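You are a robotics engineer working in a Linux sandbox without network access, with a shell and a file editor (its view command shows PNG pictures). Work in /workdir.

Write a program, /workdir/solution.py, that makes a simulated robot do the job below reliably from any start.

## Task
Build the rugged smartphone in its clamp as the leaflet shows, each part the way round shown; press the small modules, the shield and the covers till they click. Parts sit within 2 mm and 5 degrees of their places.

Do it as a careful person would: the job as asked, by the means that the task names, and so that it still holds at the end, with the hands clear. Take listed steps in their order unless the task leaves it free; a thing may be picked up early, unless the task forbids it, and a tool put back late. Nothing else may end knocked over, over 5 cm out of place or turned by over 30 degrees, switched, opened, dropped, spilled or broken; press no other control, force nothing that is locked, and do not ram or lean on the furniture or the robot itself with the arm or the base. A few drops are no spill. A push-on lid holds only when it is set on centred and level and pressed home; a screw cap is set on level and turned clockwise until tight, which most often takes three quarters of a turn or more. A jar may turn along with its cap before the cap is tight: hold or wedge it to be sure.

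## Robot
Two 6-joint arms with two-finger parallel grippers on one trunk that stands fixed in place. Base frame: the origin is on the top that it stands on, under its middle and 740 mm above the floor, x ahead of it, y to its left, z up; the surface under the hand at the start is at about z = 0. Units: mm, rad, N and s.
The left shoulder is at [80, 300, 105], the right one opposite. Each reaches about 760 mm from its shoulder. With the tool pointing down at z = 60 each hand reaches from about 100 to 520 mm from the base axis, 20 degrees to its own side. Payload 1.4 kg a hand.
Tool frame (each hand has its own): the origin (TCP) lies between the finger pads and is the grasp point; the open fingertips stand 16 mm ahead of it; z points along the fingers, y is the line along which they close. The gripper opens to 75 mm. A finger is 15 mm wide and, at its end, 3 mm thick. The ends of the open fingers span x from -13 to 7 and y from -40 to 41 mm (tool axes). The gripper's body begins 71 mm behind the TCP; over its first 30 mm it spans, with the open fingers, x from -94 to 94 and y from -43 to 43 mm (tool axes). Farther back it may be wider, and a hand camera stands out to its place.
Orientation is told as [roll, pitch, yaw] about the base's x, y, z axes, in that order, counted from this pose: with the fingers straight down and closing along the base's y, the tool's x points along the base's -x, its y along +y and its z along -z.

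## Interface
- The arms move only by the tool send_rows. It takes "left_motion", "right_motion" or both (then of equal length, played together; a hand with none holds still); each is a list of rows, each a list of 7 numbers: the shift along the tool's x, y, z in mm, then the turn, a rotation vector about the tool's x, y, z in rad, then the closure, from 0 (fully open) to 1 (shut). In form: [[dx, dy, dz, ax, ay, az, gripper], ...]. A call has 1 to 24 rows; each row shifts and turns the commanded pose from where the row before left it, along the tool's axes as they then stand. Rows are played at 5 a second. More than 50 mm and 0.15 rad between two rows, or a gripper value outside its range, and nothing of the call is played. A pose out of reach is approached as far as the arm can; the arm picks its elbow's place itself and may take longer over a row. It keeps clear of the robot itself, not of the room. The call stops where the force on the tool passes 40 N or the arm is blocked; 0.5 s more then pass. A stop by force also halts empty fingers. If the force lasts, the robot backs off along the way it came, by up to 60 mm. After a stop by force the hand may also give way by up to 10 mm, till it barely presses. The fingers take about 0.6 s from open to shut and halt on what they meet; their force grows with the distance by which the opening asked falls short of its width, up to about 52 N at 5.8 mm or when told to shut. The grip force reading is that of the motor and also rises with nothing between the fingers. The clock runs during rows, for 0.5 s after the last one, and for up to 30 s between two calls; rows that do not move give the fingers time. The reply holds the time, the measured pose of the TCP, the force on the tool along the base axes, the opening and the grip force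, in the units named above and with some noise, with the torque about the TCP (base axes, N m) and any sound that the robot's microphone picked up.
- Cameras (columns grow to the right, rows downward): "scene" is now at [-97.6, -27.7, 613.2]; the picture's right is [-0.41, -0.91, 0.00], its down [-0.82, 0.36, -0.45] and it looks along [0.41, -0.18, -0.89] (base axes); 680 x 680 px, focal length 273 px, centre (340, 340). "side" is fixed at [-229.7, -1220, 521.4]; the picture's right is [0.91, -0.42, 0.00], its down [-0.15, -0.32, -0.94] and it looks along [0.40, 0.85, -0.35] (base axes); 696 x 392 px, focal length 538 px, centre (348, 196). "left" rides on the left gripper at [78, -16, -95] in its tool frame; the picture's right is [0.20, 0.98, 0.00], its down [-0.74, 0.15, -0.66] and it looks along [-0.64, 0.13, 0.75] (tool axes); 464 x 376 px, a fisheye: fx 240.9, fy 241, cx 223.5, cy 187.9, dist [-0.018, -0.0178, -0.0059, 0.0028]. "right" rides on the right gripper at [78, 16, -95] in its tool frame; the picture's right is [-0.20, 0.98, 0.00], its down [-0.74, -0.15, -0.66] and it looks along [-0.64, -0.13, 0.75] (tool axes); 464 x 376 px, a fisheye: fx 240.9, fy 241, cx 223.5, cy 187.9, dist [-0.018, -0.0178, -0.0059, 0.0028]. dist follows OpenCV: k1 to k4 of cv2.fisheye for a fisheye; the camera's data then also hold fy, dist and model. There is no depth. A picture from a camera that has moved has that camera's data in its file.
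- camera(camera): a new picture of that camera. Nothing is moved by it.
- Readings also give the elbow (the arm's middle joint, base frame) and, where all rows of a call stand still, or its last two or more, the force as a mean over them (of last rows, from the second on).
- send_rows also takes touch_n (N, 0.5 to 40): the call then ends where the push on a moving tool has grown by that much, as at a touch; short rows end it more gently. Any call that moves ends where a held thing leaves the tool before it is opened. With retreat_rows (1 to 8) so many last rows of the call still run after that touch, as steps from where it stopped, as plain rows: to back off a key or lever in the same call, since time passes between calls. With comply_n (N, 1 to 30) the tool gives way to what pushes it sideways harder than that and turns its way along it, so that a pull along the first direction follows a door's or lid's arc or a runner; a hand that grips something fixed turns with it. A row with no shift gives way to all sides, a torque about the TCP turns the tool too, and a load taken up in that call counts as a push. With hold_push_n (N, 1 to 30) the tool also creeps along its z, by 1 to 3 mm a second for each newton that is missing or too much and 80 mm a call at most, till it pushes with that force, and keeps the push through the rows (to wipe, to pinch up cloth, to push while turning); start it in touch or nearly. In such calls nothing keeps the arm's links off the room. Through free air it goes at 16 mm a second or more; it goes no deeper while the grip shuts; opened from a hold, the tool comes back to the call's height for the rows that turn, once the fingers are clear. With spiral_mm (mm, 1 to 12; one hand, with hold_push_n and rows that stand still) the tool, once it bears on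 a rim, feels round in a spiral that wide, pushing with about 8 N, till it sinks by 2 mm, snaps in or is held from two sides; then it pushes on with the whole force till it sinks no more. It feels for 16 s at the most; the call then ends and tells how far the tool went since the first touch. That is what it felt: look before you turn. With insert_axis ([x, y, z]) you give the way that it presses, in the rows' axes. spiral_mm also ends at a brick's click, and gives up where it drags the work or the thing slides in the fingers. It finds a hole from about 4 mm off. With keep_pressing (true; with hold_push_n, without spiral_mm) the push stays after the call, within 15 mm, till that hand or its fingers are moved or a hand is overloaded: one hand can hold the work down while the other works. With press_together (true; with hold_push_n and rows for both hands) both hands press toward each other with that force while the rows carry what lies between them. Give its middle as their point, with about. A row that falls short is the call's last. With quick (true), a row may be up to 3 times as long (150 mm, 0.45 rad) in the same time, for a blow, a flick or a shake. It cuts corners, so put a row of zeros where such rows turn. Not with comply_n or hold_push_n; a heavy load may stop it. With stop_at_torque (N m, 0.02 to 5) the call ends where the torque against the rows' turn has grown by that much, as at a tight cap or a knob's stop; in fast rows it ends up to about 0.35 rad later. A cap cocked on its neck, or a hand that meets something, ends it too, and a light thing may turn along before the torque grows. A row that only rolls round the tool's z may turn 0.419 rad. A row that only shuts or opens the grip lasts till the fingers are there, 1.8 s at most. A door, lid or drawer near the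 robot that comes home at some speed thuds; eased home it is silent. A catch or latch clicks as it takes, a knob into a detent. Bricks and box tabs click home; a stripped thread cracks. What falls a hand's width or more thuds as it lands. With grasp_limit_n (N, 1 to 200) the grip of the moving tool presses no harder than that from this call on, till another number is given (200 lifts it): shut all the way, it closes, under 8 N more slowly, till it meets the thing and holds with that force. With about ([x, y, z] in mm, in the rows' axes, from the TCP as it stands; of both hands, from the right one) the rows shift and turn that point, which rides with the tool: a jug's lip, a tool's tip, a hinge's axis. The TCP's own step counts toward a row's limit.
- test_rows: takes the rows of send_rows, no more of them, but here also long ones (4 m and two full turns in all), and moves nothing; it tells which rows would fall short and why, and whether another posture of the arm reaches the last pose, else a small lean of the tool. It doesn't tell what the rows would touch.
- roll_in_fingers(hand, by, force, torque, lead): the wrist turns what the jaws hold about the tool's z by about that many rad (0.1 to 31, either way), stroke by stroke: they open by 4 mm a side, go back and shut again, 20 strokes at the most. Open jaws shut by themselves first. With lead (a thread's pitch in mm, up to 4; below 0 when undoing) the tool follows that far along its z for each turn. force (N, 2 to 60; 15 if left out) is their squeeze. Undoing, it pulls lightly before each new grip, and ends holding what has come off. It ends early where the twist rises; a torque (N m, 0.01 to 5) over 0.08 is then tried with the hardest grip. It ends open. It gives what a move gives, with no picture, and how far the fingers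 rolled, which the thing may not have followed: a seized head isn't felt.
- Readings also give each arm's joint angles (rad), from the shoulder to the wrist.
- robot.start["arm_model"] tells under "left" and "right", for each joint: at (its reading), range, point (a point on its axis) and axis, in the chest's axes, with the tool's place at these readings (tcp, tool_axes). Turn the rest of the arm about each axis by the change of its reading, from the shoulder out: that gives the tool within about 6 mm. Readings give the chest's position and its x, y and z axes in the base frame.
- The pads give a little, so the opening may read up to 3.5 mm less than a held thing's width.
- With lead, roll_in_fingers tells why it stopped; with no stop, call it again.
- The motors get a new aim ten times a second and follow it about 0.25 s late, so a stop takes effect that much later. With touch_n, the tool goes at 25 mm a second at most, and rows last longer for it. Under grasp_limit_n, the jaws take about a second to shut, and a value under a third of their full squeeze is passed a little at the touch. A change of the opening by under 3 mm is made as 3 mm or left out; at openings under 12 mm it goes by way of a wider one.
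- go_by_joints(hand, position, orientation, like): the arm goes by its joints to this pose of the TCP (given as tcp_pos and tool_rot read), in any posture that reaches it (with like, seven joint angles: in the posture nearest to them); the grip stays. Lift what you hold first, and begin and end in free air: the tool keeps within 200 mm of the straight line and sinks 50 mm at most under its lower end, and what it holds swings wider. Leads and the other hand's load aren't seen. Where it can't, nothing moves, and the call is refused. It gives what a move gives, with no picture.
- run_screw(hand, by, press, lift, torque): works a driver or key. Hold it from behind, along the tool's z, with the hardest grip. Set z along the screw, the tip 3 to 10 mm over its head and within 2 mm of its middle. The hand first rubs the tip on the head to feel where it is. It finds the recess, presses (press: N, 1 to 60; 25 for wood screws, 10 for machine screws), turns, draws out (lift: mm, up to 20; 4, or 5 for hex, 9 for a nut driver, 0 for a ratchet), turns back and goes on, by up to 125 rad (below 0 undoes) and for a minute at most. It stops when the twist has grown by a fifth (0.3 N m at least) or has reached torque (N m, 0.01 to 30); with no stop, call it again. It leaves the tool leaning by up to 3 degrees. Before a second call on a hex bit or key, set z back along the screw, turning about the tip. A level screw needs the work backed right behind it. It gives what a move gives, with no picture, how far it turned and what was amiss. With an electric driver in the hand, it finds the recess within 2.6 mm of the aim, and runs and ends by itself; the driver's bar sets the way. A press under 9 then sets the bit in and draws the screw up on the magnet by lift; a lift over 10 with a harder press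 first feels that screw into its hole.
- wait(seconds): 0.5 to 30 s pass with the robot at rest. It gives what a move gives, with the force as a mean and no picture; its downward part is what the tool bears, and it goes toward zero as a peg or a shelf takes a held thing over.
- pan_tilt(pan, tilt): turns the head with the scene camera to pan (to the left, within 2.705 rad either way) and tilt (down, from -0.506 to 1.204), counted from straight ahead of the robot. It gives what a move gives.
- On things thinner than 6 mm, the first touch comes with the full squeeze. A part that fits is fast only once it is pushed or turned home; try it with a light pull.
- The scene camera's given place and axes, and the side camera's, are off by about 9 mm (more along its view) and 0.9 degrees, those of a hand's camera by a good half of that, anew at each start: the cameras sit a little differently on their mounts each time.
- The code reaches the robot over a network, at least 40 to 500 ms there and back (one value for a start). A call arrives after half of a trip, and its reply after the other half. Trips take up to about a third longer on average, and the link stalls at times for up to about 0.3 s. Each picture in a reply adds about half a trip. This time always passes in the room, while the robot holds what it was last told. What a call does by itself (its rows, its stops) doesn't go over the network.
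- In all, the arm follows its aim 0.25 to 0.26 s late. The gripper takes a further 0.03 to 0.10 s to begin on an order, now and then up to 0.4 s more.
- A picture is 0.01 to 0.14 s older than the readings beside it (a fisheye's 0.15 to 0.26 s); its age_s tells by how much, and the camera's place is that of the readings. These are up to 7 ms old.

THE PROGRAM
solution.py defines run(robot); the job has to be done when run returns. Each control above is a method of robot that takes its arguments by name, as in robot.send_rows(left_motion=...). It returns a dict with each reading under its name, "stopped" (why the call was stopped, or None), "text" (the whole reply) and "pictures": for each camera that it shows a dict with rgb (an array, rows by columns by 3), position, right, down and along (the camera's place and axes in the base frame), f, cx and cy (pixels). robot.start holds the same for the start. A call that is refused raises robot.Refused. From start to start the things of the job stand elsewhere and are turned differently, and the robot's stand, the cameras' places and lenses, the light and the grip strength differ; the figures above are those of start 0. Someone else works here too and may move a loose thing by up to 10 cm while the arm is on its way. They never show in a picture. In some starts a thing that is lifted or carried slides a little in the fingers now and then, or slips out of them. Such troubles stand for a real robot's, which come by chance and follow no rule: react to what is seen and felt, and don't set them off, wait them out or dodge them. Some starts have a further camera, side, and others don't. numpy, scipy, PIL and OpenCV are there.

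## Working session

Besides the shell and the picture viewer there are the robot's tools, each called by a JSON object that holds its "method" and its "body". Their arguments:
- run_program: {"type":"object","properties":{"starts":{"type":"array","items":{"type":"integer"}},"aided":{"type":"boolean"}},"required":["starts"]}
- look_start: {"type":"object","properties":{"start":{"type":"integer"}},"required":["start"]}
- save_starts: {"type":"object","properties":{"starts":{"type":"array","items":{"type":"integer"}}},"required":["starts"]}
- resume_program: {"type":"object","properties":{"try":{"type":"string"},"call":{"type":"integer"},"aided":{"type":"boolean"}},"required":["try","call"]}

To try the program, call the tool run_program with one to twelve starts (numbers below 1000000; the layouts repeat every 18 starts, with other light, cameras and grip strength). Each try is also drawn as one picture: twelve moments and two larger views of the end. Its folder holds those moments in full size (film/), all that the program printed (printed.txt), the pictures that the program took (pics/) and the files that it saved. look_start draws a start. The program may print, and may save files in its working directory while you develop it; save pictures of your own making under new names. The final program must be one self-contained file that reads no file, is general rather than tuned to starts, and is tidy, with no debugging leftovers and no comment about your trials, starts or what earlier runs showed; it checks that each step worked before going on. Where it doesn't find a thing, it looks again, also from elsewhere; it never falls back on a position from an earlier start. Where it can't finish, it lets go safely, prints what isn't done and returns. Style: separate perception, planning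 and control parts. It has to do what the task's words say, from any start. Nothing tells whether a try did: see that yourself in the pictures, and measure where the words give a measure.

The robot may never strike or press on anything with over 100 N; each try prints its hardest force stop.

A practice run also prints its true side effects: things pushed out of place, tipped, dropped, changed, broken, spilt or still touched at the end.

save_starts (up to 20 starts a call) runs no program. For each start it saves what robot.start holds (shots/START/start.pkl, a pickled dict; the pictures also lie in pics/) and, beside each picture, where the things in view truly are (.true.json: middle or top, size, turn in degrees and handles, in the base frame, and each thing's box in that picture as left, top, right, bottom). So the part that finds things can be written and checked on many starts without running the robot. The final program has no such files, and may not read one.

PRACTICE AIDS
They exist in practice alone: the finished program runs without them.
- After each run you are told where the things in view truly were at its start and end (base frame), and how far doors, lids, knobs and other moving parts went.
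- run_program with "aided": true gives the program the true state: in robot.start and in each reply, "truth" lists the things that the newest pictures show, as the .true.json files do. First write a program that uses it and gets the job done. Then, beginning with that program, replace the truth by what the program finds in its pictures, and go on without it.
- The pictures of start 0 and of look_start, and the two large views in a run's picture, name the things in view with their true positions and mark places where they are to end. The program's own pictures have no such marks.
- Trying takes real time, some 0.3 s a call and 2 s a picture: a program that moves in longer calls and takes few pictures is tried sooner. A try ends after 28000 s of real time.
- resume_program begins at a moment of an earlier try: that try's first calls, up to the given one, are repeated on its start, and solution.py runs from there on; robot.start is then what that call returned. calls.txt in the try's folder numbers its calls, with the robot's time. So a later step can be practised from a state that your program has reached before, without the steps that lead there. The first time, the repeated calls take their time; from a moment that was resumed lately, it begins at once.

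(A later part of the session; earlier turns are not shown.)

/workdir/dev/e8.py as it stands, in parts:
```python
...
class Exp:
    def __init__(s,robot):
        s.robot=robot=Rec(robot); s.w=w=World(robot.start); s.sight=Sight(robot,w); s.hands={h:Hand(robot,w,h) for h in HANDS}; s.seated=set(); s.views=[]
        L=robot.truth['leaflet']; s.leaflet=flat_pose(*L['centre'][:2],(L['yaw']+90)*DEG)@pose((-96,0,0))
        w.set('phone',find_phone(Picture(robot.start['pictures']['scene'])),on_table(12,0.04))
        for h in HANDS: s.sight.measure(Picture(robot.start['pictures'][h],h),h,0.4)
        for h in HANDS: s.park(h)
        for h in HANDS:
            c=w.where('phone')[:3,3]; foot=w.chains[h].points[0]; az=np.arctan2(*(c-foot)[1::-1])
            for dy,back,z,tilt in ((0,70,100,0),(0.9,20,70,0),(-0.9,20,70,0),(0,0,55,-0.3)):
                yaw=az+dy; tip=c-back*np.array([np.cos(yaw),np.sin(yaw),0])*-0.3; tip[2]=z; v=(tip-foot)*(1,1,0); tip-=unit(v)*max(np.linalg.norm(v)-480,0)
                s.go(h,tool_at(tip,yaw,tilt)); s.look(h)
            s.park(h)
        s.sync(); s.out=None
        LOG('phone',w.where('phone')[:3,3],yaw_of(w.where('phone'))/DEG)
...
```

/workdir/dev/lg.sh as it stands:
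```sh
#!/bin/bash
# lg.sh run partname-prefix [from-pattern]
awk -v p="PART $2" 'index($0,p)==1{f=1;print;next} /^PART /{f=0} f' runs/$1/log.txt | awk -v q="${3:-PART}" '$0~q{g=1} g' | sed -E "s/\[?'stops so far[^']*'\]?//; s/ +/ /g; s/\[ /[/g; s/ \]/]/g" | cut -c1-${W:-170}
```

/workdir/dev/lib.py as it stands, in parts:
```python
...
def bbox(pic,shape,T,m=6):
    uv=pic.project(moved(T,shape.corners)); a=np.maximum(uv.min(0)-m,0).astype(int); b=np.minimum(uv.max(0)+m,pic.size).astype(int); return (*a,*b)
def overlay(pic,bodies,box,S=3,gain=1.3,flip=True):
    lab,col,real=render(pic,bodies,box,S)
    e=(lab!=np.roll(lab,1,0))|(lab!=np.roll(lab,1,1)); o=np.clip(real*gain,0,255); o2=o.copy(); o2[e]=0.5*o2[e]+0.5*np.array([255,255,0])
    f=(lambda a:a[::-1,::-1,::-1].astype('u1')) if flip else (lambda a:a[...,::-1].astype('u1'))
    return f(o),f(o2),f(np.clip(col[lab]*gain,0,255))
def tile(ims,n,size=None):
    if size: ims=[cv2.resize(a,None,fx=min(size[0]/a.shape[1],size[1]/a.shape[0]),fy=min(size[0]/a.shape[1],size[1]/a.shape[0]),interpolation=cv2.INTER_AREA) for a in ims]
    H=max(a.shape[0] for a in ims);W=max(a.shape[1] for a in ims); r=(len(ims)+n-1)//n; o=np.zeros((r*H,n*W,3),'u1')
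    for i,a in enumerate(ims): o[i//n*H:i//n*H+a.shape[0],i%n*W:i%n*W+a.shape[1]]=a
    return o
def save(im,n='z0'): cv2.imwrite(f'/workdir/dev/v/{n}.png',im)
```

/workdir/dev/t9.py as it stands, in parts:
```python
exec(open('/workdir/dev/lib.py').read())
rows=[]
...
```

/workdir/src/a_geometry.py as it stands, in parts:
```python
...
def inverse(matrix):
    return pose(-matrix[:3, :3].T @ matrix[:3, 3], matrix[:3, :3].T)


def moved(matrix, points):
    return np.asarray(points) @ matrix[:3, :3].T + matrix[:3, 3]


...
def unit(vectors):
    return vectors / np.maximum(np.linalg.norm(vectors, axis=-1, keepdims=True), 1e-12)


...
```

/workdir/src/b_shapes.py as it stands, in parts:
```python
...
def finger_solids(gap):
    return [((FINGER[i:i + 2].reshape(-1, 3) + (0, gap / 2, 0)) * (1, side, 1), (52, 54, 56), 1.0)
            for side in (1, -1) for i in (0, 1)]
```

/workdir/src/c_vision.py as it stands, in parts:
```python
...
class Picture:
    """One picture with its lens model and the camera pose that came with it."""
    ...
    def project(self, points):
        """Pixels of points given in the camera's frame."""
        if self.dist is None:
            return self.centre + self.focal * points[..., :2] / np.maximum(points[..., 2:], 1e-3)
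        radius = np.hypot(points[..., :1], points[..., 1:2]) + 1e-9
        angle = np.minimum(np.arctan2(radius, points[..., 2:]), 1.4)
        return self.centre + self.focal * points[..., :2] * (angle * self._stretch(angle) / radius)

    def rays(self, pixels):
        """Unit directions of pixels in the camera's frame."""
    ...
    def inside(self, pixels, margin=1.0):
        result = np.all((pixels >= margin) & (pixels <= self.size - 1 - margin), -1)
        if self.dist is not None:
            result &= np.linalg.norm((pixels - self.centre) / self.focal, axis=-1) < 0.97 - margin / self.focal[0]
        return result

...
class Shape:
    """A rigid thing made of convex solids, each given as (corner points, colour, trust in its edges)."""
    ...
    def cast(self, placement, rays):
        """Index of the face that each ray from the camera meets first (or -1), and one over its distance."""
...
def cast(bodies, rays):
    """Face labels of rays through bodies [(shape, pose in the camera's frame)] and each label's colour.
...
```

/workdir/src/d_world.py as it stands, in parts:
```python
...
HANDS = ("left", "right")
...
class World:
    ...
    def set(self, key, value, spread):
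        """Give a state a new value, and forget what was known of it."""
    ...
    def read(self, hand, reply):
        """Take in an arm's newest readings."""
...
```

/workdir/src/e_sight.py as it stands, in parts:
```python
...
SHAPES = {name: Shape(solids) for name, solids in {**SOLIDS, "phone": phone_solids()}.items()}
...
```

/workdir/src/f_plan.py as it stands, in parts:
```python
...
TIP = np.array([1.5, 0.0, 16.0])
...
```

```bash
cd /workdir; for s in 15 12; do echo == $s; grep -E '^(PART|FINAL|INHAND|TOUCH|NOHOLD|UNKNOWN|SPIRAL|PRESS|LOST|SEARCH)' runs/012_start$s/log.txt | sed -E "s/\{'name.*//; s/'head pan[^']*',? ?//; s/'chest [^']*',? ?//g; s/'stops so far[^']*'//; s/ +/ /g; s/INHAND.*tip in part/  IN/" | cut -c1-260; done
```

```text
== 15
PART large black camera left ('x', 0, 0, 16, 3.7) 1 0.0 3
TOUCH left 0.9383156652021363 [-1.2, 3.7, 1.9]
  IN [0.34 0.26 3.97] gap 14.8 16
SPIRAL [-0.19 1. -1.17 1.26 -0.15 0.17] stopped in row 2 (left hand): it sank and bears again, or is held from two sides; the commanded pose is now the measured one ['heard: snap', 'stopped in row 2 (left hand): it sank and bears again, or is held from two sid
FINAL large black camera 0 True [-0.13 -0.25 0.04 -0.21 -0.06 0.25] 
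PART small teal camera left ('y', 0, 0, 10, 3.7) 0 0.0 0
TOUCH left 1.2235373864352042 [-0.6, 2.4, 10.5]
  IN [-0.33 -0.34 4.4 ] gap 8.8 10
SPIRAL [ 0.46 0.38 -0.76 0.98 -0.93 0.11] stopped in row 2 (left hand): it sank and bears again, or is held from two sides; the commanded pose is now the measured one ['heard: snap', 'stopped in row 2 (left hand): it sank and bears again, or is held from two s
FINAL small teal camera 0 True [-0.01 0.04 -0. -0. -0. -0.01] 
PART white earpiece left ('x', 0, 0, 12, 3.7) 3 0.0 1
TOUCH left 4.66940280324042 [1.2, 1.5, 10.9]
  IN [-1.24 0.32 4.42] gap 0.0 12
LOST
PART gold camera left ('x', 0, 0, 13, 3.7) 1 0.0 0
TOUCH left -0.9998254327427762 [0.2, 0.0, 4.0]
  IN [0.19 0.26 4.83] gap 12.0 13
SPIRAL [ 0.28 -0.14 -0.87 0.8 -0.54 -0.36] stopped in row 2 (left hand): it sank and bears again, or is held from two sides; the commanded pose is now the measured one ['heard: snap', 'stopped in row 2 (left hand): it sank and bears again, or is held from two 
FINAL gold camera 0 True [ 0. 0.02 0. -0. 0. -0.01] 
PART green main board left ('x', 0, -4, 17, 3.5) 1 0.0 0
  IN [ 0.2 -3.28 2.8 ] gap 16.0 17
SPIRAL [ 0.62 0.29 -2.28 -0.25 -0.03 -0.44] None []
FINAL green main board 0 False [-0.07 -0.26 0.04 0.41 0.62 -0.38] 
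PART copper shield left ('x', 0, 0, 21, 2.5) 1 0.0 0
TOUCH left 0.02539070949323019 [1.2, 0.4, 7.9]
  IN [ 0.45 -0.32 3.95] gap 19.6 21
SPIRAL [ 1.15 1.1 -1.57 0.64 -0.37 -0.11] None []
PRESS 20 [-0.6 -1.91 -1.12 1.09 -0.66 -0.26] True
FINAL copper shield 0 True [-0.01 -0. -0. -0. -0. -0. ] 
PART red headphone jack left ('y', 0, 0, 8, 3.7) 2 0.0 1
TOUCH left -0.23963159924766408 [-0.2, -2.1, 5.1]
  IN [0.12 0.24 3.66] gap 6.8 8
SPIRAL [ 0.31 0.57 -1.05 0.86 -0.06 0.16] stopped in row 2 (left hand): it sank and bears again, or is held from two sides; the commanded pose is now the measured one ['heard: snap', 'stopped in row 2 (left hand): it sank and bears again, or is held from two s
FINAL red headphone jack 0 True [-0.01 -0.01 -0. 0. -0. -0. ] 
PART blue charging module left ('y', 0, 0, 15, 3.7) 0 0.0 0
TOUCH left -1.4618290184362284 [-0.1, -0.1, 3.8]
  IN [-0.24 -0.13 3.45] gap 14.0 15
SPIRAL [ 0.19 0.55 -0.39 1.55 -0.82 0.12] stopped in row 2 (left hand): it sank and bears again, or is held from two sides; the commanded pose is now the measured one ['heard: snap', 'stopped in row 2 (left hand): it sank and bears again, or is held from two s
FINAL blue charging module 0 True [ 0. 0. -0. -0. -0. 0.] 
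PART loudspeaker right ('x', 0, 0, 36, 3.7) 1 0.0 0
TOUCH right 1.5012462060636054 [1.0, 0.1, 7.0]
  IN [-0.42 0.14 4.82] gap 34.8 36
SPIRAL [-1.17 0.7 -2.65 0.32 -0.48 0.1 ] None []
PRESS 20 [-1.06 0.34 -2.6 2.5 1.38 0.06] True
FINAL loudspeaker 0 True [-0.04 0.06 0. -0. -0. 0.01] 
PART silver buzzer right ('y', 0, 0, 10, 3.7) 0 0.0 1
TOUCH right -1.4464141281637257 [-0.4, 0.4, 3.9]
  IN [-0.58 0.13 3.72] gap 8.8 10
SPIRAL [ 0.09 0.26 -0.4 1.28 0.77 -0.07] stopped in row 2 (right hand): it sank and bears again, or is held from two sides; the commanded pose is now the measured one ['heard: snap', 'stopped in row 2 (right hand): it sank and bears again, or is held from two 
FINAL silver buzzer 0 True [ 0. 0.02 0. -0. -0. 0.01] 
PART yellow card reader left ('x', 0, 0, 16, 3.7) 3 0.0 2
TOUCH left -0.8508898519025543 [3.5, -0.5, 4.4]
  IN [-0.32 0.17 3.34] gap 14.8 16
SPIRAL [ 1.69 -0.32 -1.37 -0.23 -0.54 0.37] None []
FINAL yellow card reader 0 True [ 0.01 0.01 -0. -0. -0. 0. ] 
PART silver battery left ('y', 0, 0, 64, 4.5) 0 0.0 0
TOUCH left -0.5223937712122169 [1.0, 1.0, 3.8]
  IN [0.05 0.09 4.77] gap 63.2 64
SPIRAL [-0.17 0.78 -1.99 0.28 -0.9 0.12] None []
FINAL silver battery 0 False [ 0. -0. 0. -0. -0. 0.] 
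NOHOLD black camera cover
PART grey speaker cover right ('x', 0, 0, 22, 9.0) 1 0.0 0
  IN [-1.06 -0.74 8.43] gap 23.2 22
SPIRAL [-1.52 -1.26 -0.7 1.2 2.05 0.49] None []
PRESS 20 [-1.28 -1.11 4.51 2.71 3.99 0.37] False
PRESS 30 [ 0.43 -2.26 2.93 4.5 6.54 0.14] False
SPIRAL [-1.7 -0.73 -0.71 1.41 0.25 -0.58] None []
PRESS 20 [-0.33 -0.81 4.51 3.19 1.97 -0.55] False
PRESS 30 [ 0.59 -1.71 2.59 5.41 3.94 -0.53] False
SPIRAL [-1.27 -1.09 0.29 0.51 0.07 -0.88] None []
PRESS 20 [-0.7 -0.11 1.08 2.48 1.51 -0.86] True
FINAL grey speaker cover 2 True [ 0.27 -0.4 0.4 -0.35 -0.73 -0.93] 
PART orange battery door right ('x', 0, 0, 18, 9.0) 3 -0.12 1
  IN [ 0.23 -0.59 9.62] gap 16.8 18
SPIRAL [-0.25 -0.27 2.18 -0.31 2.89 0.34] stopped in row 2 (right hand): it sank and bears again, or is held from two sides; the commanded pose is now the measured one ['stopped in row 2 (right hand): it sank and bears again, or is held from two sides; the com
PRESS 20 [-1.11 -0.93 3.77 1.16 4.95 0.41] False
PRESS 30 [-2.29 -0.07 -3.29 3.24 7.97 0.48] False
SPIRAL [-2.11 0.28 -2.27 2.61 2.94 0.02] None []
PRESS 20 [-1.36 0.92 -0.48 4.53 4.56 0.19] False
PRESS 30 [-1.41 1.35 0.7 6.84 7.77 0.29] False
SPIRAL [-2.08 0.14 -3. 2.63 2.53 0.16] None []
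PRESS 20 [-1.94 0.26 -1.67 4.21 4.36 0.63] False
PRESS 30 [-2.79 0.07 -5.96 6.16 6.76 0.75] False
FINAL orange battery door 2 False [ 0.08 -0.13 -0.3 0.51 0.25 0.41] 
== 12
PART large black camera left ('x', 0, 0, 16, 3.7) 1 0.0 3
TOUCH left -0.6630075265956208 [2.5, -0.6, 4.7]
  IN [ 0.38 -0.12 4.89] gap 14.8 16
SPIRAL [ 0.01 1.2 -0.54 1.54 -1.16 0.37] stopped in row 2 (left hand): it sank and bears again, or is held from two sides; the commanded pose is now the measured one ['heard: snap', 'stopped in row 2 (left hand): it sank and bears again, or is held from two si
FINAL large black camera 0 True [ 0.02 0.01 -0.01 0. 0. -0.01] 
PART small teal camera right ('x', 0, 0, 10, 3.7) 1 0.0 0
TOUCH right -0.05754149526612373 [4.6, 0.5, 2.3]
  IN [-0.16 -0.83 4.67] gap 8.9 10
SPIRAL [-1.74 -0.9 -0.4 0.15 -0.51 0.48] None []
PRESS 20 [-1.09 -0.56 -0.56 1.37 1.59 0.12] True
FINAL small teal camera 0 True [ 0.02 -0.02 -0. 0. -0. -0. ] 
PART white earpiece left ('x', 0, 0, 12, 3.7) 3 0.0 1
TOUCH left 0.1401075631252553 [-0.9, -0.7, 3.4]
  IN [-0.36 -0.58 2.87] gap 10.8 12
SPIRAL [ 0.37 0.29 -0.03 0.45 -1.88 0.55] stopped in row 2 (left hand): it sank and bears again, or is held from two sides; the commanded pose is now the measured one ['heard: snap', 'stopped in row 2 (left hand): it sank and bears again, or is held from two s
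FINAL white earpiece 0 True [ 0. -0. -0. -0. -0. -0.] 
PART gold camera left ('x', 0, 0, 13, 3.7) 1 0.0 0
TOUCH left 1.2976972042173216 [-0.7, -0.2, 6.0]
  IN [0.47 0.23 3.95] gap 12.0 13
SPIRAL [-0.04 0.83 -1.34 0.61 -0.41 0.09] stopped in row 2 (left hand): it sank and bears again, or is held from two sides; the commanded pose is now the measured one ['heard: snap', 'stopped in row 2 (left hand): it sank and bears again, or is held from two s
FINAL gold camera 0 True [ 0.03 0.03 0. -0. 0. -0.01] 
PART green main board left ('x', 0, -4, 17, 3.5) 1 0.0 0
  IN [ 0.26 -3.53 0.76] gap 16.1 17
SPIRAL [ 1.68 -1.11 -1.04 -0.52 -0.72 -0.2 ] None []
FINAL green main board 0 False [-0.1 0.1 -0.01 0.48 0.53 0.8 ] 
PART copper shield left ('x', 0, 0, 21, 2.5) 3 0.0 1
TOUCH left 0.40400175801083904 [-0.5, -0.1, 5.7]
  IN [-0.81 0.19 1.83] gap 19.9 21
SPIRAL [ 1.8 -0.93 -0.27 -0.59 -0.31 -0.94] None []
PRESS 20 [ 0.16 -1.37 1.71 0.95 -2.22 -0.79] True
FINAL copper shield 0 True [-0. -0.01 -0. 0. 0. -0. ] 
PART red headphone jack right ('y', 0, 0, 8, 3.7) 0 0.0 1
TOUCH right 1.548891848001066 [1.5, 1.4, 6.5]
  IN [-0.58 0.64 4.76] gap 6.8 8
SPIRAL [-0.76 0.97 -1.44 0.16 -0.91 -1.02] None []
PRESS 20 [-0.08 0.72 -1.67 1.03 -0.99 -1.03] True
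FINAL red headphone jack 0 True [-0.03 0.01 0. -0. 0. 0. ] 
PART blue charging module left ('y', 0, 0, 15, 3.7) 0 -0.36 0
  IN [ 0.08 -0.19 5.82] gap 13.9 15
SPIRAL [ 1.18 -0.5 -0.29 0.62 -1.83 0.11] stopped in row 2 (left hand): it sank and bears again, or is held from two sides; the commanded pose is now the measured one ['heard: snap', 'stopped in row 2 (left hand): it sank and bears again, or is held from two s
FINAL blue charging module 0 True [ 0.01 -0.05 -0. 0. -0. -0.01] 
PART loudspeaker right ('x', 0, 0, 36, 3.7) 1 0.0 0
TOUCH right -0.04290907106547337 [2.9, -3.9, 3.7]
  IN [-0.37 0.32 3.55] gap 35.1 36
SPIRAL [ 0.18 0.7 -1.4 0.69 0.74 -0.46] stopped in row 2 (right hand): it sank and bears again, or is held from two sides; the commanded pose is now the measured one ['heard: snap', 'stopped in row 2 (right hand): it sank and bears again, or is held from two s
FINAL loudspeaker 0 True [-0. 0.01 -0. -0. -0. 0. ] 
PART silver buzzer right ('x', 0, 0, 20, 3.7) 1 0.15 0
  IN [-1.33 -0.29 10.07] gap 0.0 20
LOST
PART yellow card reader right ('x', 0, 0, 16, 3.7) 3 0.0 2
TOUCH right 0.3382334645635581 [1.3, 1.4, 4.4]
  IN [ 0.51 -0. 3.75] gap 14.8 16
SPIRAL [-1.2 0.05 -1.27 0.01 0.79 -0.25] stopped in row 2 (right hand): it sank and bears again, or is held from two sides; the commanded pose is now the measured one ['heard: snap', 'stopped in row 2 (right hand): it sank and bears again, or is held from two 
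FINAL yellow card reader 0 True [ 0.01 0. 0. -0. -0. 0. ] 
PART silver battery right ('y', 0, 0, 64, 4.5) 2 0.15 0
  IN [ 0.56 -0.2 4.21] gap 63.5 64
SPIRAL [-2.39 1.37 -1.66 2.32 -0.49 0.7 ] None []
FINAL silver battery 0 False [-0.42 3.65 0.39 1.89 0.73 0.19] 
PART black camera cover right ('x', -14, 0, 21, 9.0) 1 0.0 0
  IN [-14.51 0.1 8.5 ] gap 21.1 21
SPIRAL [-0.37 0.24 -0.14 0.74 1.09 -0.38] stopped in row 2 (right hand): it sank and bears again, or is held from two sides; the commanded pose is now the measured one ['heard: snap', 'stopped in row 2 (right hand): it sank and bears again, or is held from two
FINAL black camera cover 0 True [-0. 0. 0. -0. 0. -0.] 
NOHOLD grey speaker cover
PART orange battery door right ('y', 0, 0, 44, 9.0) 2 0.0 0
  IN [-0.18 -0.2 8.1 ] gap 42.9 44
SPIRAL [-1.36 -1.13 4.13 -2.62 2.18 0.26] None []
PRESS 20 [ 2.58 2.75 5.91 0.05 2.14 -0.09] False
PRESS 30 [ 0.53 5.69 0.58 3.16 3.67 -0.35] False
SPIRAL [-0.06 1.19 -0.08 0.9 0.64 0.61] None []
PRESS 20 [-0.9 0.04 4.66 2.62 2.11 0.44] False
PRESS 30 [ 3.81 -8.05 3.23 4.66 1.9 0.7 ] True
FINAL orange battery door 1 True [-1.26 0.7 -0.33 1.29 -0.39 -0.74] 
```

```bash
cd /workdir && dev/lg.sh 012_start15 white | head -24; echo; dev/lg.sh 012_start15 gold released | head; echo; dev/lg.sh 012_start12 'silver buz' | head -20; echo;  W=200 dev/lg.sh 012_start15 'grey' above4 | grep -v fit | head -30
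```

```text
PART white earpiece left ('x', 0, 0, 12, 3.7) 3 0.0 1
 l t121.4 n9 [26.68 -187.61 86.6] tip [331.55 193.28 40.8] F [-0.8, 0.9, 1.9] gap 23.8 0.1 
look left pick35 96
 fit left sup 0.60 n 299 sur 5.3 
 fit white earpiece sup 0.80 n 118 sur 0.9 
 fit gold camera sup 0.83 n 23 sur 45.3 REJECTED
 fit blue charging module sup 0.00 n 0 sur 0.0 REJECTED
 fit yellow card reader sup 0.83 n 187 sur 0.3 
 l t122.5 n1 [-0.61 0.91 27.76] tip [331.31 192.38 12.24] F [-2.6, 0.4, -0.5] gap 23.8 0.0 
look left hover 98
 fit left sup 0.60 n 300 sur 9.7 
 fit white earpiece sup 0.76 n 140 sur 8.5 
 fit green main board sup 0.79 n 299 sur 3.2 
 fit gold camera sup 0.00 n 0 sur 0.0 REJECTED
 fit blue charging module sup 0.00 n 0 sur 0.0 REJECTED
 fit yellow card reader sup 0.81 n 229 sur 2.2 
 l t123.6 n1 [0.98 -1.67 1.21] tip [331.47 191.07 10.64] F [3.3, -1.1, 0.1] gap 23.8 0.1 
 l t124.4 n1 [0.46 0.01 6.92] tip [331.37 190.12 5.65] F [0.3, -0.2, 1.2] gap 23.8 0.1 
 l t125.2 n1 [-0.13 0.66 1.75] tip [331.17 190.15 5.22] F [-0.1, -0.3, 2.4] gap 23.8 0.1 
 l t126.0 n1 [-0.28 0.54 1.36] tip [331.34 190.31 5.15] F [-1.6, 0.2, 2.5] gap 23.8 0.1 
look left low 103
 fit left sup 0.59 n 299 sur 8.3 
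 fit white earpiece sup 0.73 n 142 sur 0.6 
 fit green main board sup 0.78 n 291 sur 5.1 

look left released 172
 fit phone sup 0.68 n 929 sur 18.6 
 fit left sup 0.55 n 323 sur 24.8 
 fit gold camera sup 0.25 n 169 sur 50.3 REJECTED
 fit white earpiece sup 0.29 n 175 sur 54.0 REJECTED
 fit blue charging module sup 0.79 n 141 sur 3.8 
 fit yellow card reader sup 0.80 n 191 sur 1.6 
FINAL gold camera 0 True [0. 0.02 0. -0. 0. -0.01] {'name': 'gold camera', 'centre': [378.0, 118.0, 23.0], 'size': [13.0, 13.0, 9.0], 'yaw': -90.0, 'tilt': 0, 'foot_top_z
 l t190.9 n12 [73.85 261.29 -88.2] tip [287.77 377.98 118.27] F [0.0, -0.3, -0.1] gap 16.8 0.0 

PART silver buzzer right ('x', 0, 0, 20, 3.7) 1 0.15 0
 r t509.1 n17 [71.93 403.27 119.39] tip [473.09 20.52 37.74] F [-6.5, -3.4, -2.1] gap 33.1 0.1 
look right pick35 435
 fit phone sup 0.60 n 773 sur 11.0 
 fit right sup 0.59 n 298 sur 4.0 
 fit silver buzzer sup 0.60 n 157 sur 1.9 
 r t510.2 n1 [-4.72 -0.86 28.47] tip [474.8 21.35 9.96] F [-7.9, -6.6, -1.2] gap 33.1 0.0 
look right hover 437
 fit phone sup 0.51 n 805 sur 3.5 
 fit right sup 0.53 n 298 sur 2.8 
 fit silver buzzer sup 0.58 n 191 sur 4.2 
 r t511.2 n1 [0.87 -1.66 -0.98] tip [473.04 19.47 6.09] F [2.6, 1.5, 0.2] gap 33.1 0.1 
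 r t512.0 n1 [2.06 0.2 -4.03] tip [472.26 21.82 13.3] F [3.8, 2.2, 0.1] gap 33.1 0.0 
 r t513.0 n1 [-1.05 0.45 2.06] tip [472.31 22.64 14.96] F [-9.9, -5.3, -1.5] gap 33.1 0.0 
 r t513.8 n1 [-1.9 0.15 3.43] tip [473.29 22.41 13.32] F [0.2, -1.0, 0.0] gap 33.1 0.1 
 r t514.6 n1 [-1.24 -0.61 2.03] tip [471.4 21.67 8.31] F [-9.4, -4.7, -1.8] gap 33.1 0.0 
 r t515.5 n1 [-0.42 1.08 -2.4] tip [472.83 22.19 9.72] F [8.0, 4.8, 0.3] gap 33.1 0.0 
 r t516.4 n1 [-1.75 -0.22 5.19] tip [472.56 21.1 3.31] F [-8.3, -3.3, -1.4] gap 33.1 0.0 
 r t517.2 n1 [0.15 0.24 -0.9] tip [472.23 21.7 3.19] F [9.6, 5.0, 1.0] gap 33.1 0.0 
 r t518.0 n1 [-0.47 0.39 -1.09] tip [473.03 20.43 4.5] F [2.2, 1.0, -0.6] gap 33.1 0.0 

look right above4 533
 r t646.4 n1 [0.58 -0.08 0.68] tip [372.02 -6.24 33.63] F [6.6, 5.8, 1.5] gap 23.2 33.6 
 r t647.2 n1 [0.21 -0.67 0.27] tip [371.83 -6.79 33.11] F [1.2, 0.2, 0.1] gap 23.2 33.5 
ERR [-0.25 0.15 3.8 0.23 0.11 -0.03]
 r t665.0 n2 [0. 0. 0.] {'hold_push_n': 12, 'spiral_mm': 2.5, 'insert_axis': [0.06538601043761433, -0.06569545283938855, 0.9956951225728087]} tip [370.29 -5.8 28.63] F [1.0, -1.5, 10.2] gap 23.2 33.2 
SPIRAL [-1.52 -1.26 -0.7 1.2 2.05 0.49] None ['chest axes: [[1.0, 0.0, 0.0001], [0.0, 1.0, 0.0], [-0.0001, 0.0, 1.0]]', 'head pan, tilt: [0.176, 1.047]']
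 r t666.0 n1 [0.78 -0.79 11.95] {'touch_n': 1.5} tip [369.53 -6.72 34.19] F [-1.6, -0.9, 0.3] gap 23.2 33.8 stopped in row 1 (right hand): the force on the tool changed by as much as was asked; the co
 r t668.6 n2 [6.55 -7.96 79.33] {'touch_n': 20} tip [370.21 -6.32 33.84] F [1.4, 0.6, 1.7] gap 23.0 32.9 stopped in row 2 (right hand): the force on the tool changed by as much as was asked; the comma
PRESS 20 [-1.28 -1.11 4.51 2.71 3.99 0.37] False
 r t672.6 n2 [8.78 -10.07 78.88] {'touch_n': 30} tip [368.78 -8.38 32.24] F [1.6, 1.3, 4.5] gap 23.0 33.1 stopped in row 2 (right hand): the force on the tool changed by as much as was asked; the comm
PRESS 30 [0.43 -2.26 2.93 4.5 6.54 0.14] False
look right pressed 540
ERR [1.47 -1.1 4.12 4.72 6.49 0.01]
 r t673.7 n1 [-3.91 4.08 -2.43] tip [372.3 -7.91 33.03] F [-1.6, -2.5, -1.4] gap 23.0 33.1 
look right again 542
 r t674.8 n1 [1.74 -0.04 -1.1] tip [371.79 -7.04 31.14] F [-3.4, -1.7, -0.1] gap 23.0 33.1 
 r t675.7 n1 [-0.12 0.24 -2.28] tip [371.73 -7.11 31.35] F [0.0, 0.8, -0.2] gap 23.0 33.0 
 r t676.5 n1 [-0.28 0.15 -2.07] tip [371.9 -7.22 32.29] F [0.1, -1.1, -1.2] gap 23.0 33.0 
 r t677.4 n1 [-0.03 0.2 -1.25] tip [372.42 -6.18 35.33] F [3.1, 3.4, 1.1] gap 23.0 32.9 
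 r t678.2 n1 [0.7 -0.74 1.38] tip [370.73 -5.51 35.05] F [-5.4, -4.9, -1.9] gap 23.0 33.0 
 r t679.1 n1 [-0.69 -1.31 1.26] tip [371.32 -6.07 34.9] F [1.2, 1.5, 0.9] gap 23.0 33.6 
 r t679.9 n1 [-0.18 -0.8 1.09] tip [372.43 -7.24 31.78] F [3.4, 3.0, 0.7] gap 23.0 33.1 
 r t680.7 n1 [0.37 0.31 -1.76] tip [371.31 -7.85 33.96] F [-0.6, -0.1, -1.3] gap 23.0 32.8 
 r t681.5 n1 [-0.29 0.73 0.31] tip [371.5 -7.08 33.17] F [-4.6, -3.9, -1.4] gap 23.0 32.8 
look right above4 552
 r t682.7 n1 [-0.7 0.12 -0.47] tip [371.3 -7.48 32.18] F [6.2, 5.5, 0.3] gap 23.0 33.3 
 r t683.5 n1 [-0.48 0.49 -1.22] tip [371.59 -7.47 32.75] F [1.1, 1.5, -0.5] gap 23.0 33.1 
 r t684.3 n1 [-0.19 0.45 -0.74] tip [372. -7.12 33.7] F [-0.7, -0.2, -0.7] gap 23.0 32.5 
ERR [0.14 0.29 4.1 0.01 -0.05 0.09]
 r t702.0 n2 [0. 0. 0.] {'hold_push_n': 12, 'spiral_mm': 2.5, 'insert_axis': [0.14419250075894247, -0.09046287683990976, 0.9854060029443343]} tip [370.8 -5.31 28.89] F [-0.3, -4.2, 11.6] gap 23.0 33.3
```

```bash
cd /workdir && cat > dev/vw.py <<'E'
# vw.py run half idx idx ... : crops about the fingertips with the model drawn over
exec(open('/workdir/dev/lib.py').read())
R,V=pickle.load(open(f'/workdir/runs/{sys.argv[1]}/rec.pkl','rb')); half=int(sys.argv[2]); want=[int(a) for a in sys.argv[3:]]; ims=[]
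for idx,h,tag,gaps,E,Wd in V:
    if idx not in want: continue
    p=Picture(R[idx][2]['pictures'][h],h); B=[(Shape(finger_solids(gaps[h]),True) if n in HANDS else SHAPES[n],E[n][0]) for n in E if n in SHAPES or n==h]
    c=p.project(moved(E[h][0],TIP)).astype(int); S=max(1,160//half); o=overlay(p,B,(c[0]-half,c[1]-half,c[0]+half,c[1]+half),S,1.6)[:2]; o=[a.copy() for a in o]; cv2.putText(o[0],f'{idx} {tag}',(3,14),0,0.5,(0,255,255)); ims+=o
save(tile(ims,4))
E
grep -E '^(PART|look)' runs/012_start15/log.txt | awk '/^PART/{printf "\n%s %s:",$2,$3} /^look/{printf " %s=%s",$3,$4}'
```

```text
 4= 6= 8= 10= 13= 15= 17= 19=
large black: pick35=22 hover=24 low=33 closed=39 lifted=41 above20=43 above11=47 above4=50 pressed=56 released=59
small teal: pick35=62 hover=64 low=66 closed=74 lifted=76 above20=79 above11=81 above4=87 pressed=90 released=93
white earpiece: pick35=96 hover=98 low=103 closed=118 lifted=120 above20=122
gold camera: pick35=125 hover=127 low=137 closed=149 lifted=151 above20=153 above11=155 above4=160 pressed=169 released=172
green main: pick35=175 hover=177 closed=183 lifted=185 above20=187 above11=194 above4=198 pressed=201 released=204
copper shield: pick35=207 hover=209 low=218 closed=224 lifted=226 above20=228 above11=234 above4=244 pressed=248 released=251
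red headphone: pick35=254 hover=256 low=261 closed=268 lifted=270 above20=272 above11=277 above4=280 pressed=283 released=286
blue charging: pick35=289 hover=291 low=293 closed=307 lifted=309 above20=311 above11=315 above4=320 pressed=326 released=329
loudspeaker right: pick35=332 hover=334 low=342 closed=350 lifted=352 above20=354 above11=358 above4=361 pressed=377 released=380
silver buzzer: pick35=384 hover=386 low=390 closed=394 lifted=396 above20=398 above11=403 above4=407 pressed=411 released=414
yellow card: pick35=417 hover=419 low=425 closed=437 lifted=439 above20=441 above11=443 above4=452 pressed=463 released=466
silver battery: pick35=469 hover=471 low=476 closed=489 lifted=491 above20=494 above11=501 above4=504 pressed=508 released=511
grey speaker: pick35=515 hover=517 closed=524 lifted=526 above20=529 above11=531 above4=533 pressed=540 again=542 above4=552 pressed=560 again=562 above4=574 pressed=582 released=585
orange battery: pick35=588 hover=590 closed=598 lifted=600 above20=602 above11=609 above4=623 pressed=633 again=635 above4=649 pressed=666 again=668 above4=682 pressed=698 again=700 released=703
```

```bash
cd /workdir && OMP_NUM_THREADS=1 python dev/vw.py 012_start15 53 103 172 185 204 244 251 526 585
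```

```text
(no output)
```

View /workdir/dev/v/z0.png

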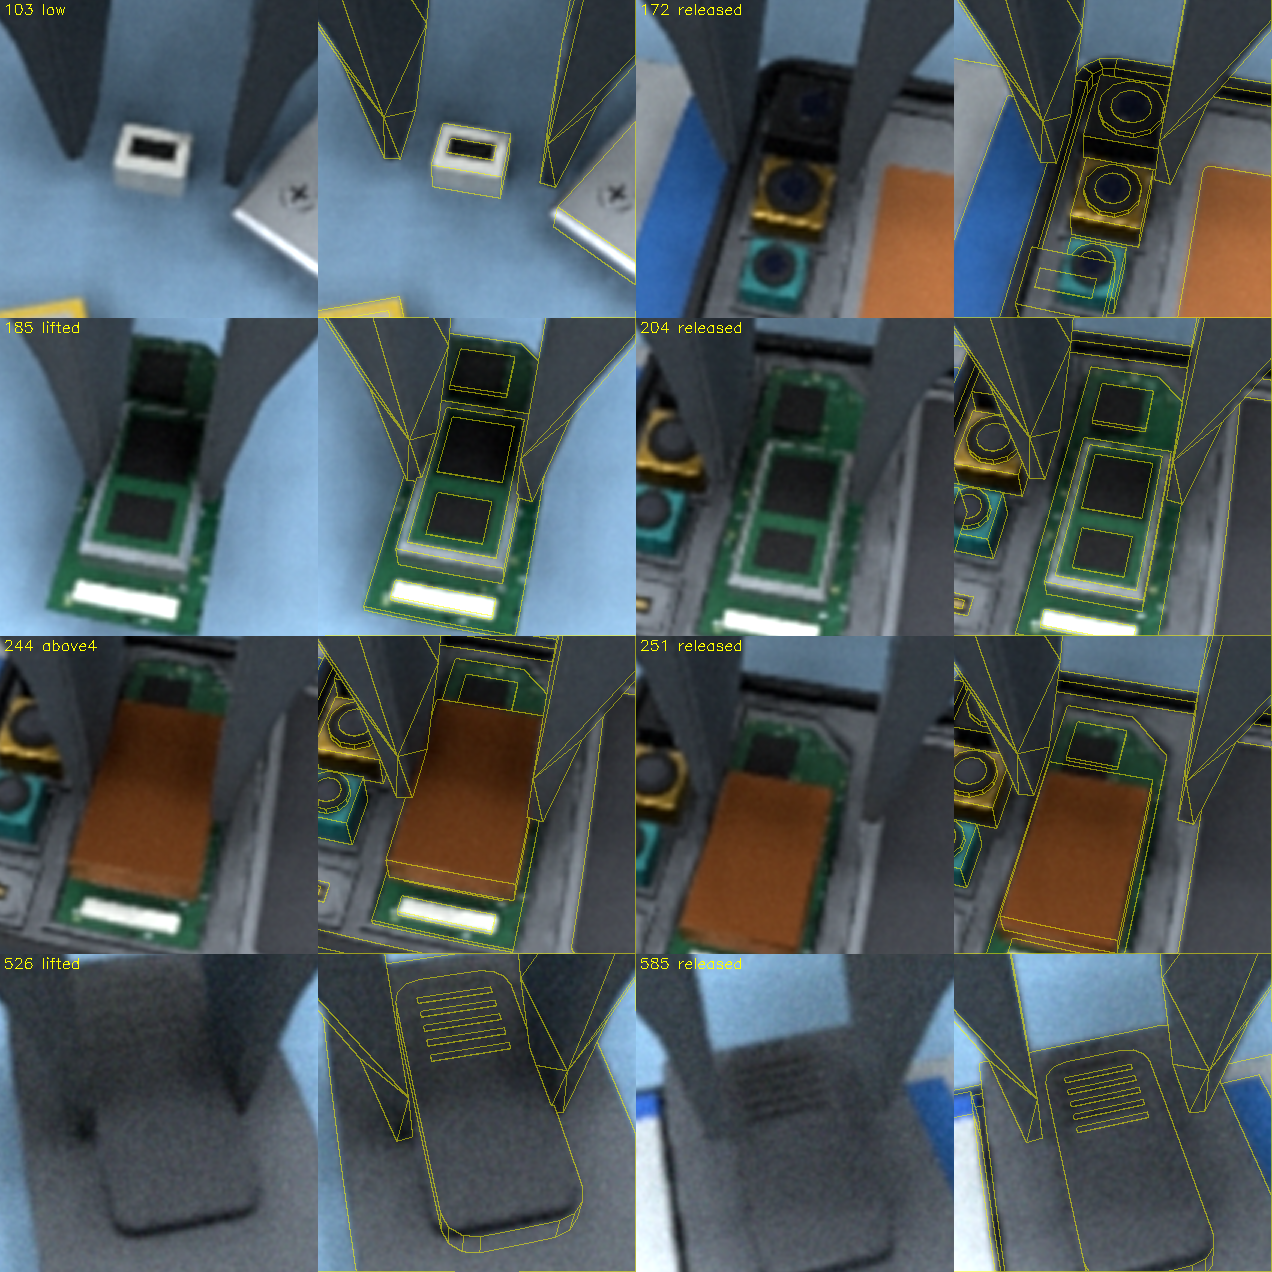

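```bash
cd /workdir && python - <<'E'
import pickle,collections
for s in (15,12):
  R,V=pickle.load(open(f'runs/012_start{s}/rec.pkl','rb')); T={}
  for m,k,r in R:
    for t in r.get('truth') or []:
        if t['centre'][2]<40 and t['centre'][2]>15: T.setdefault(t['name'],[]).append((tuple(t['centre']),t['yaw'],t['tilt'],tuple(t['foot_top_z'])))
    if r.get('heard') and r['heard']!='snap': print(r['t'],r['heard'])
  for n,v in T.items():
    if n in('green main board','copper shield','silver battery') or 'cover' in n or 'door' in n:
        u=[a for i,a in enumerate(v) if i==0 or a!=v[i-1]]; print(s,n,u[-4:])
  print([ (t['name'],t['size']) for t in R[0][2]['truth'] if t['name'] not in ('leaflet',)][:0], set(t['name'] for m,k,r in R for t in r.get('truth') or [])-set(T))
E
cat > dev/t10.py <<'E'
exec(open('/workdir/dev/lib.py').read())
name=sys.argv[1]; N=int(sys.argv[2]); C=[]
for run in sys.argv[3:]:
    R,V=pickle.load(open(f'/workdir/runs/{run}/rec.pkl','rb'))
    for v in V:
        idx,h,tag,gaps,E=v[:5]
        if name not in E: continue
        T=E[name][0]; p=Picture(R[idx][2]['pictures'][h],h); uv=p.project(moved(T,SHAPES[name].corners))
        if T[2,3]>0 and p.inside(uv).all() and np.sqrt(E[name][1][0,0])<0.5:
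            B=[(Shape(finger_solids(gaps[h]),True),E[h][0])]; occ=(cast(B,p.rays(uv))[0]>0).mean()
            C.append((np.linalg.norm(T[:3,3])+300*occ,len(C),p,T,B,inverse(T)[:3,3]))
C.sort(key=lambda c:c[0]); S=[]
for c in C:
    if all(np.linalg.norm(unit(c[5])-unit(d[5]))>0.4 for d in S): S.append(c)
ims=[]
for c in S[:N]:
    b=bbox(c[2],SHAPES[name],c[3]); o=overlay(c[2],[(SHAPES[name],c[3])],b,4,2.0)[:2]; ims+=o
save(tile(ims,4,(330,300)))
E
OMP_NUM_THREADS=1 python dev/t10.py 'grey speaker cover' 8 010_start1 010_start5 010_start9 012_start15
```

```text
808.9 snap, pop
15 green main board [((375.0, 93.0, 23.0), -91.0, 0, (20.0, 27.0)), ((375.0, 93.0, 22.0), -90.0, 0, (18.0, 25.0)), ((371.0, 93.0, 23.0), -90.0, 2, (18.0, 27.0)), ((372.0, 93.0, 23.0), -90.0, 2, (18.0, 27.0))]
15 copper shield [((368.0, 92.0, 25.0), -90.0, 0, (22.0, 28.0)), ((368.0, 92.0, 26.0), -90.0, 0, (23.0, 30.0)), ((364.0, 93.0, 25.0), -90.0, 2, (21.0, 29.0)), ((365.0, 93.0, 25.0), -90.0, 2, (21.0, 29.0))]
15 silver battery [((375.0, 47.0, 26.0), -90.0, 1, (21.0, 31.0)), ((375.0, 47.0, 23.0), -90.0, 0, (18.0, 27.0)), ((375.0, 47.0, 23.0), -90.0, 0, (19.0, 28.0)), ((375.0, 47.0, 23.0), -90.0, 0, (18.0, 27.0))]
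15 grey speaker cover [((376.0, -7.0, 31.0), -90.0, 5, (20.0, 42.0)), ((375.0, -7.0, 29.0), -91.0, 1, (21.0, 36.0)), ((375.0, -7.0, 30.0), -91.0, 1, (23.0, 38.0)), ((375.0, -7.0, 28.0), -90.0, 0, (21.0, 35.0))]
15 orange battery door [((375.0, 47.0, 30.0), 91.0, 1, (22.0, 38.0)), ((374.0, 47.0, 32.0), 91.0, 3, (23.0, 40.0)), ((375.0, 47.0, 29.0), 91.0, 2, (21.0, 37.0)), ((375.0, 47.0, 28.0), 90.0, 0, (21.0, 35.0))]
[] {'leaflet', 'white earpiece', 'black camera cover'}
12 green main board [((375.0, -7.0, 22.0), -90.0, 0, (18.0, 25.0)), ((374.0, -6.0, 24.0), -90.0, 0, (20.0, 28.0)), ((375.0, -7.0, 24.0), -90.0, 0, (20.0, 28.0)), ((375.0, -7.0, 22.0), -90.0, 0, (18.0, 25.0))]
12 copper shield [((368.0, -7.0, 28.0), 89.0, 0, (25.0, 31.0)), ((367.0, -6.0, 26.0), 90.0, 0, (23.0, 29.0)), ((368.0, -7.0, 26.0), 90.0, 0, (23.0, 29.0)), ((368.0, -7.0, 24.0), 89.0, 0, (21.0, 27.0))]
12 silver battery [((379.0, -53.0, 25.0), -90.0, 0, (20.0, 29.0)), ((378.0, -53.0, 24.0), -90.0, 2, (18.0, 29.0)), ((376.0, -53.0, 24.0), -90.0, 2, (18.0, 29.0)), ((375.0, -53.0, 23.0), -90.0, 0, (18.0, 27.0))]
12 black camera cover [((375.0, 4.0, 28.0), -91.0, 0, (21.0, 35.0)), ((375.0, 4.0, 28.0), -90.0, 0, (21.0, 35.0)), ((375.0, 4.0, 28.0), -91.0, 0, (21.0, 35.0)), ((375.0, 4.0, 28.0), -90.0, 0, (21.0, 35.0))]
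12 orange battery door [((375.0, -53.0, 29.0), -89.0, 1, (21.0, 37.0)), ((375.0, -53.0, 31.0), -90.0, 1, (23.0, 39.0)), ((374.0, -53.0, 32.0), -90.0, 3, (23.0, 41.0)), ((375.0, -53.0, 28.0), -90.0, 0, (21.0, 35.0))]
[] {'leaflet', 'grey speaker cover', 'silver buzzer'}
```

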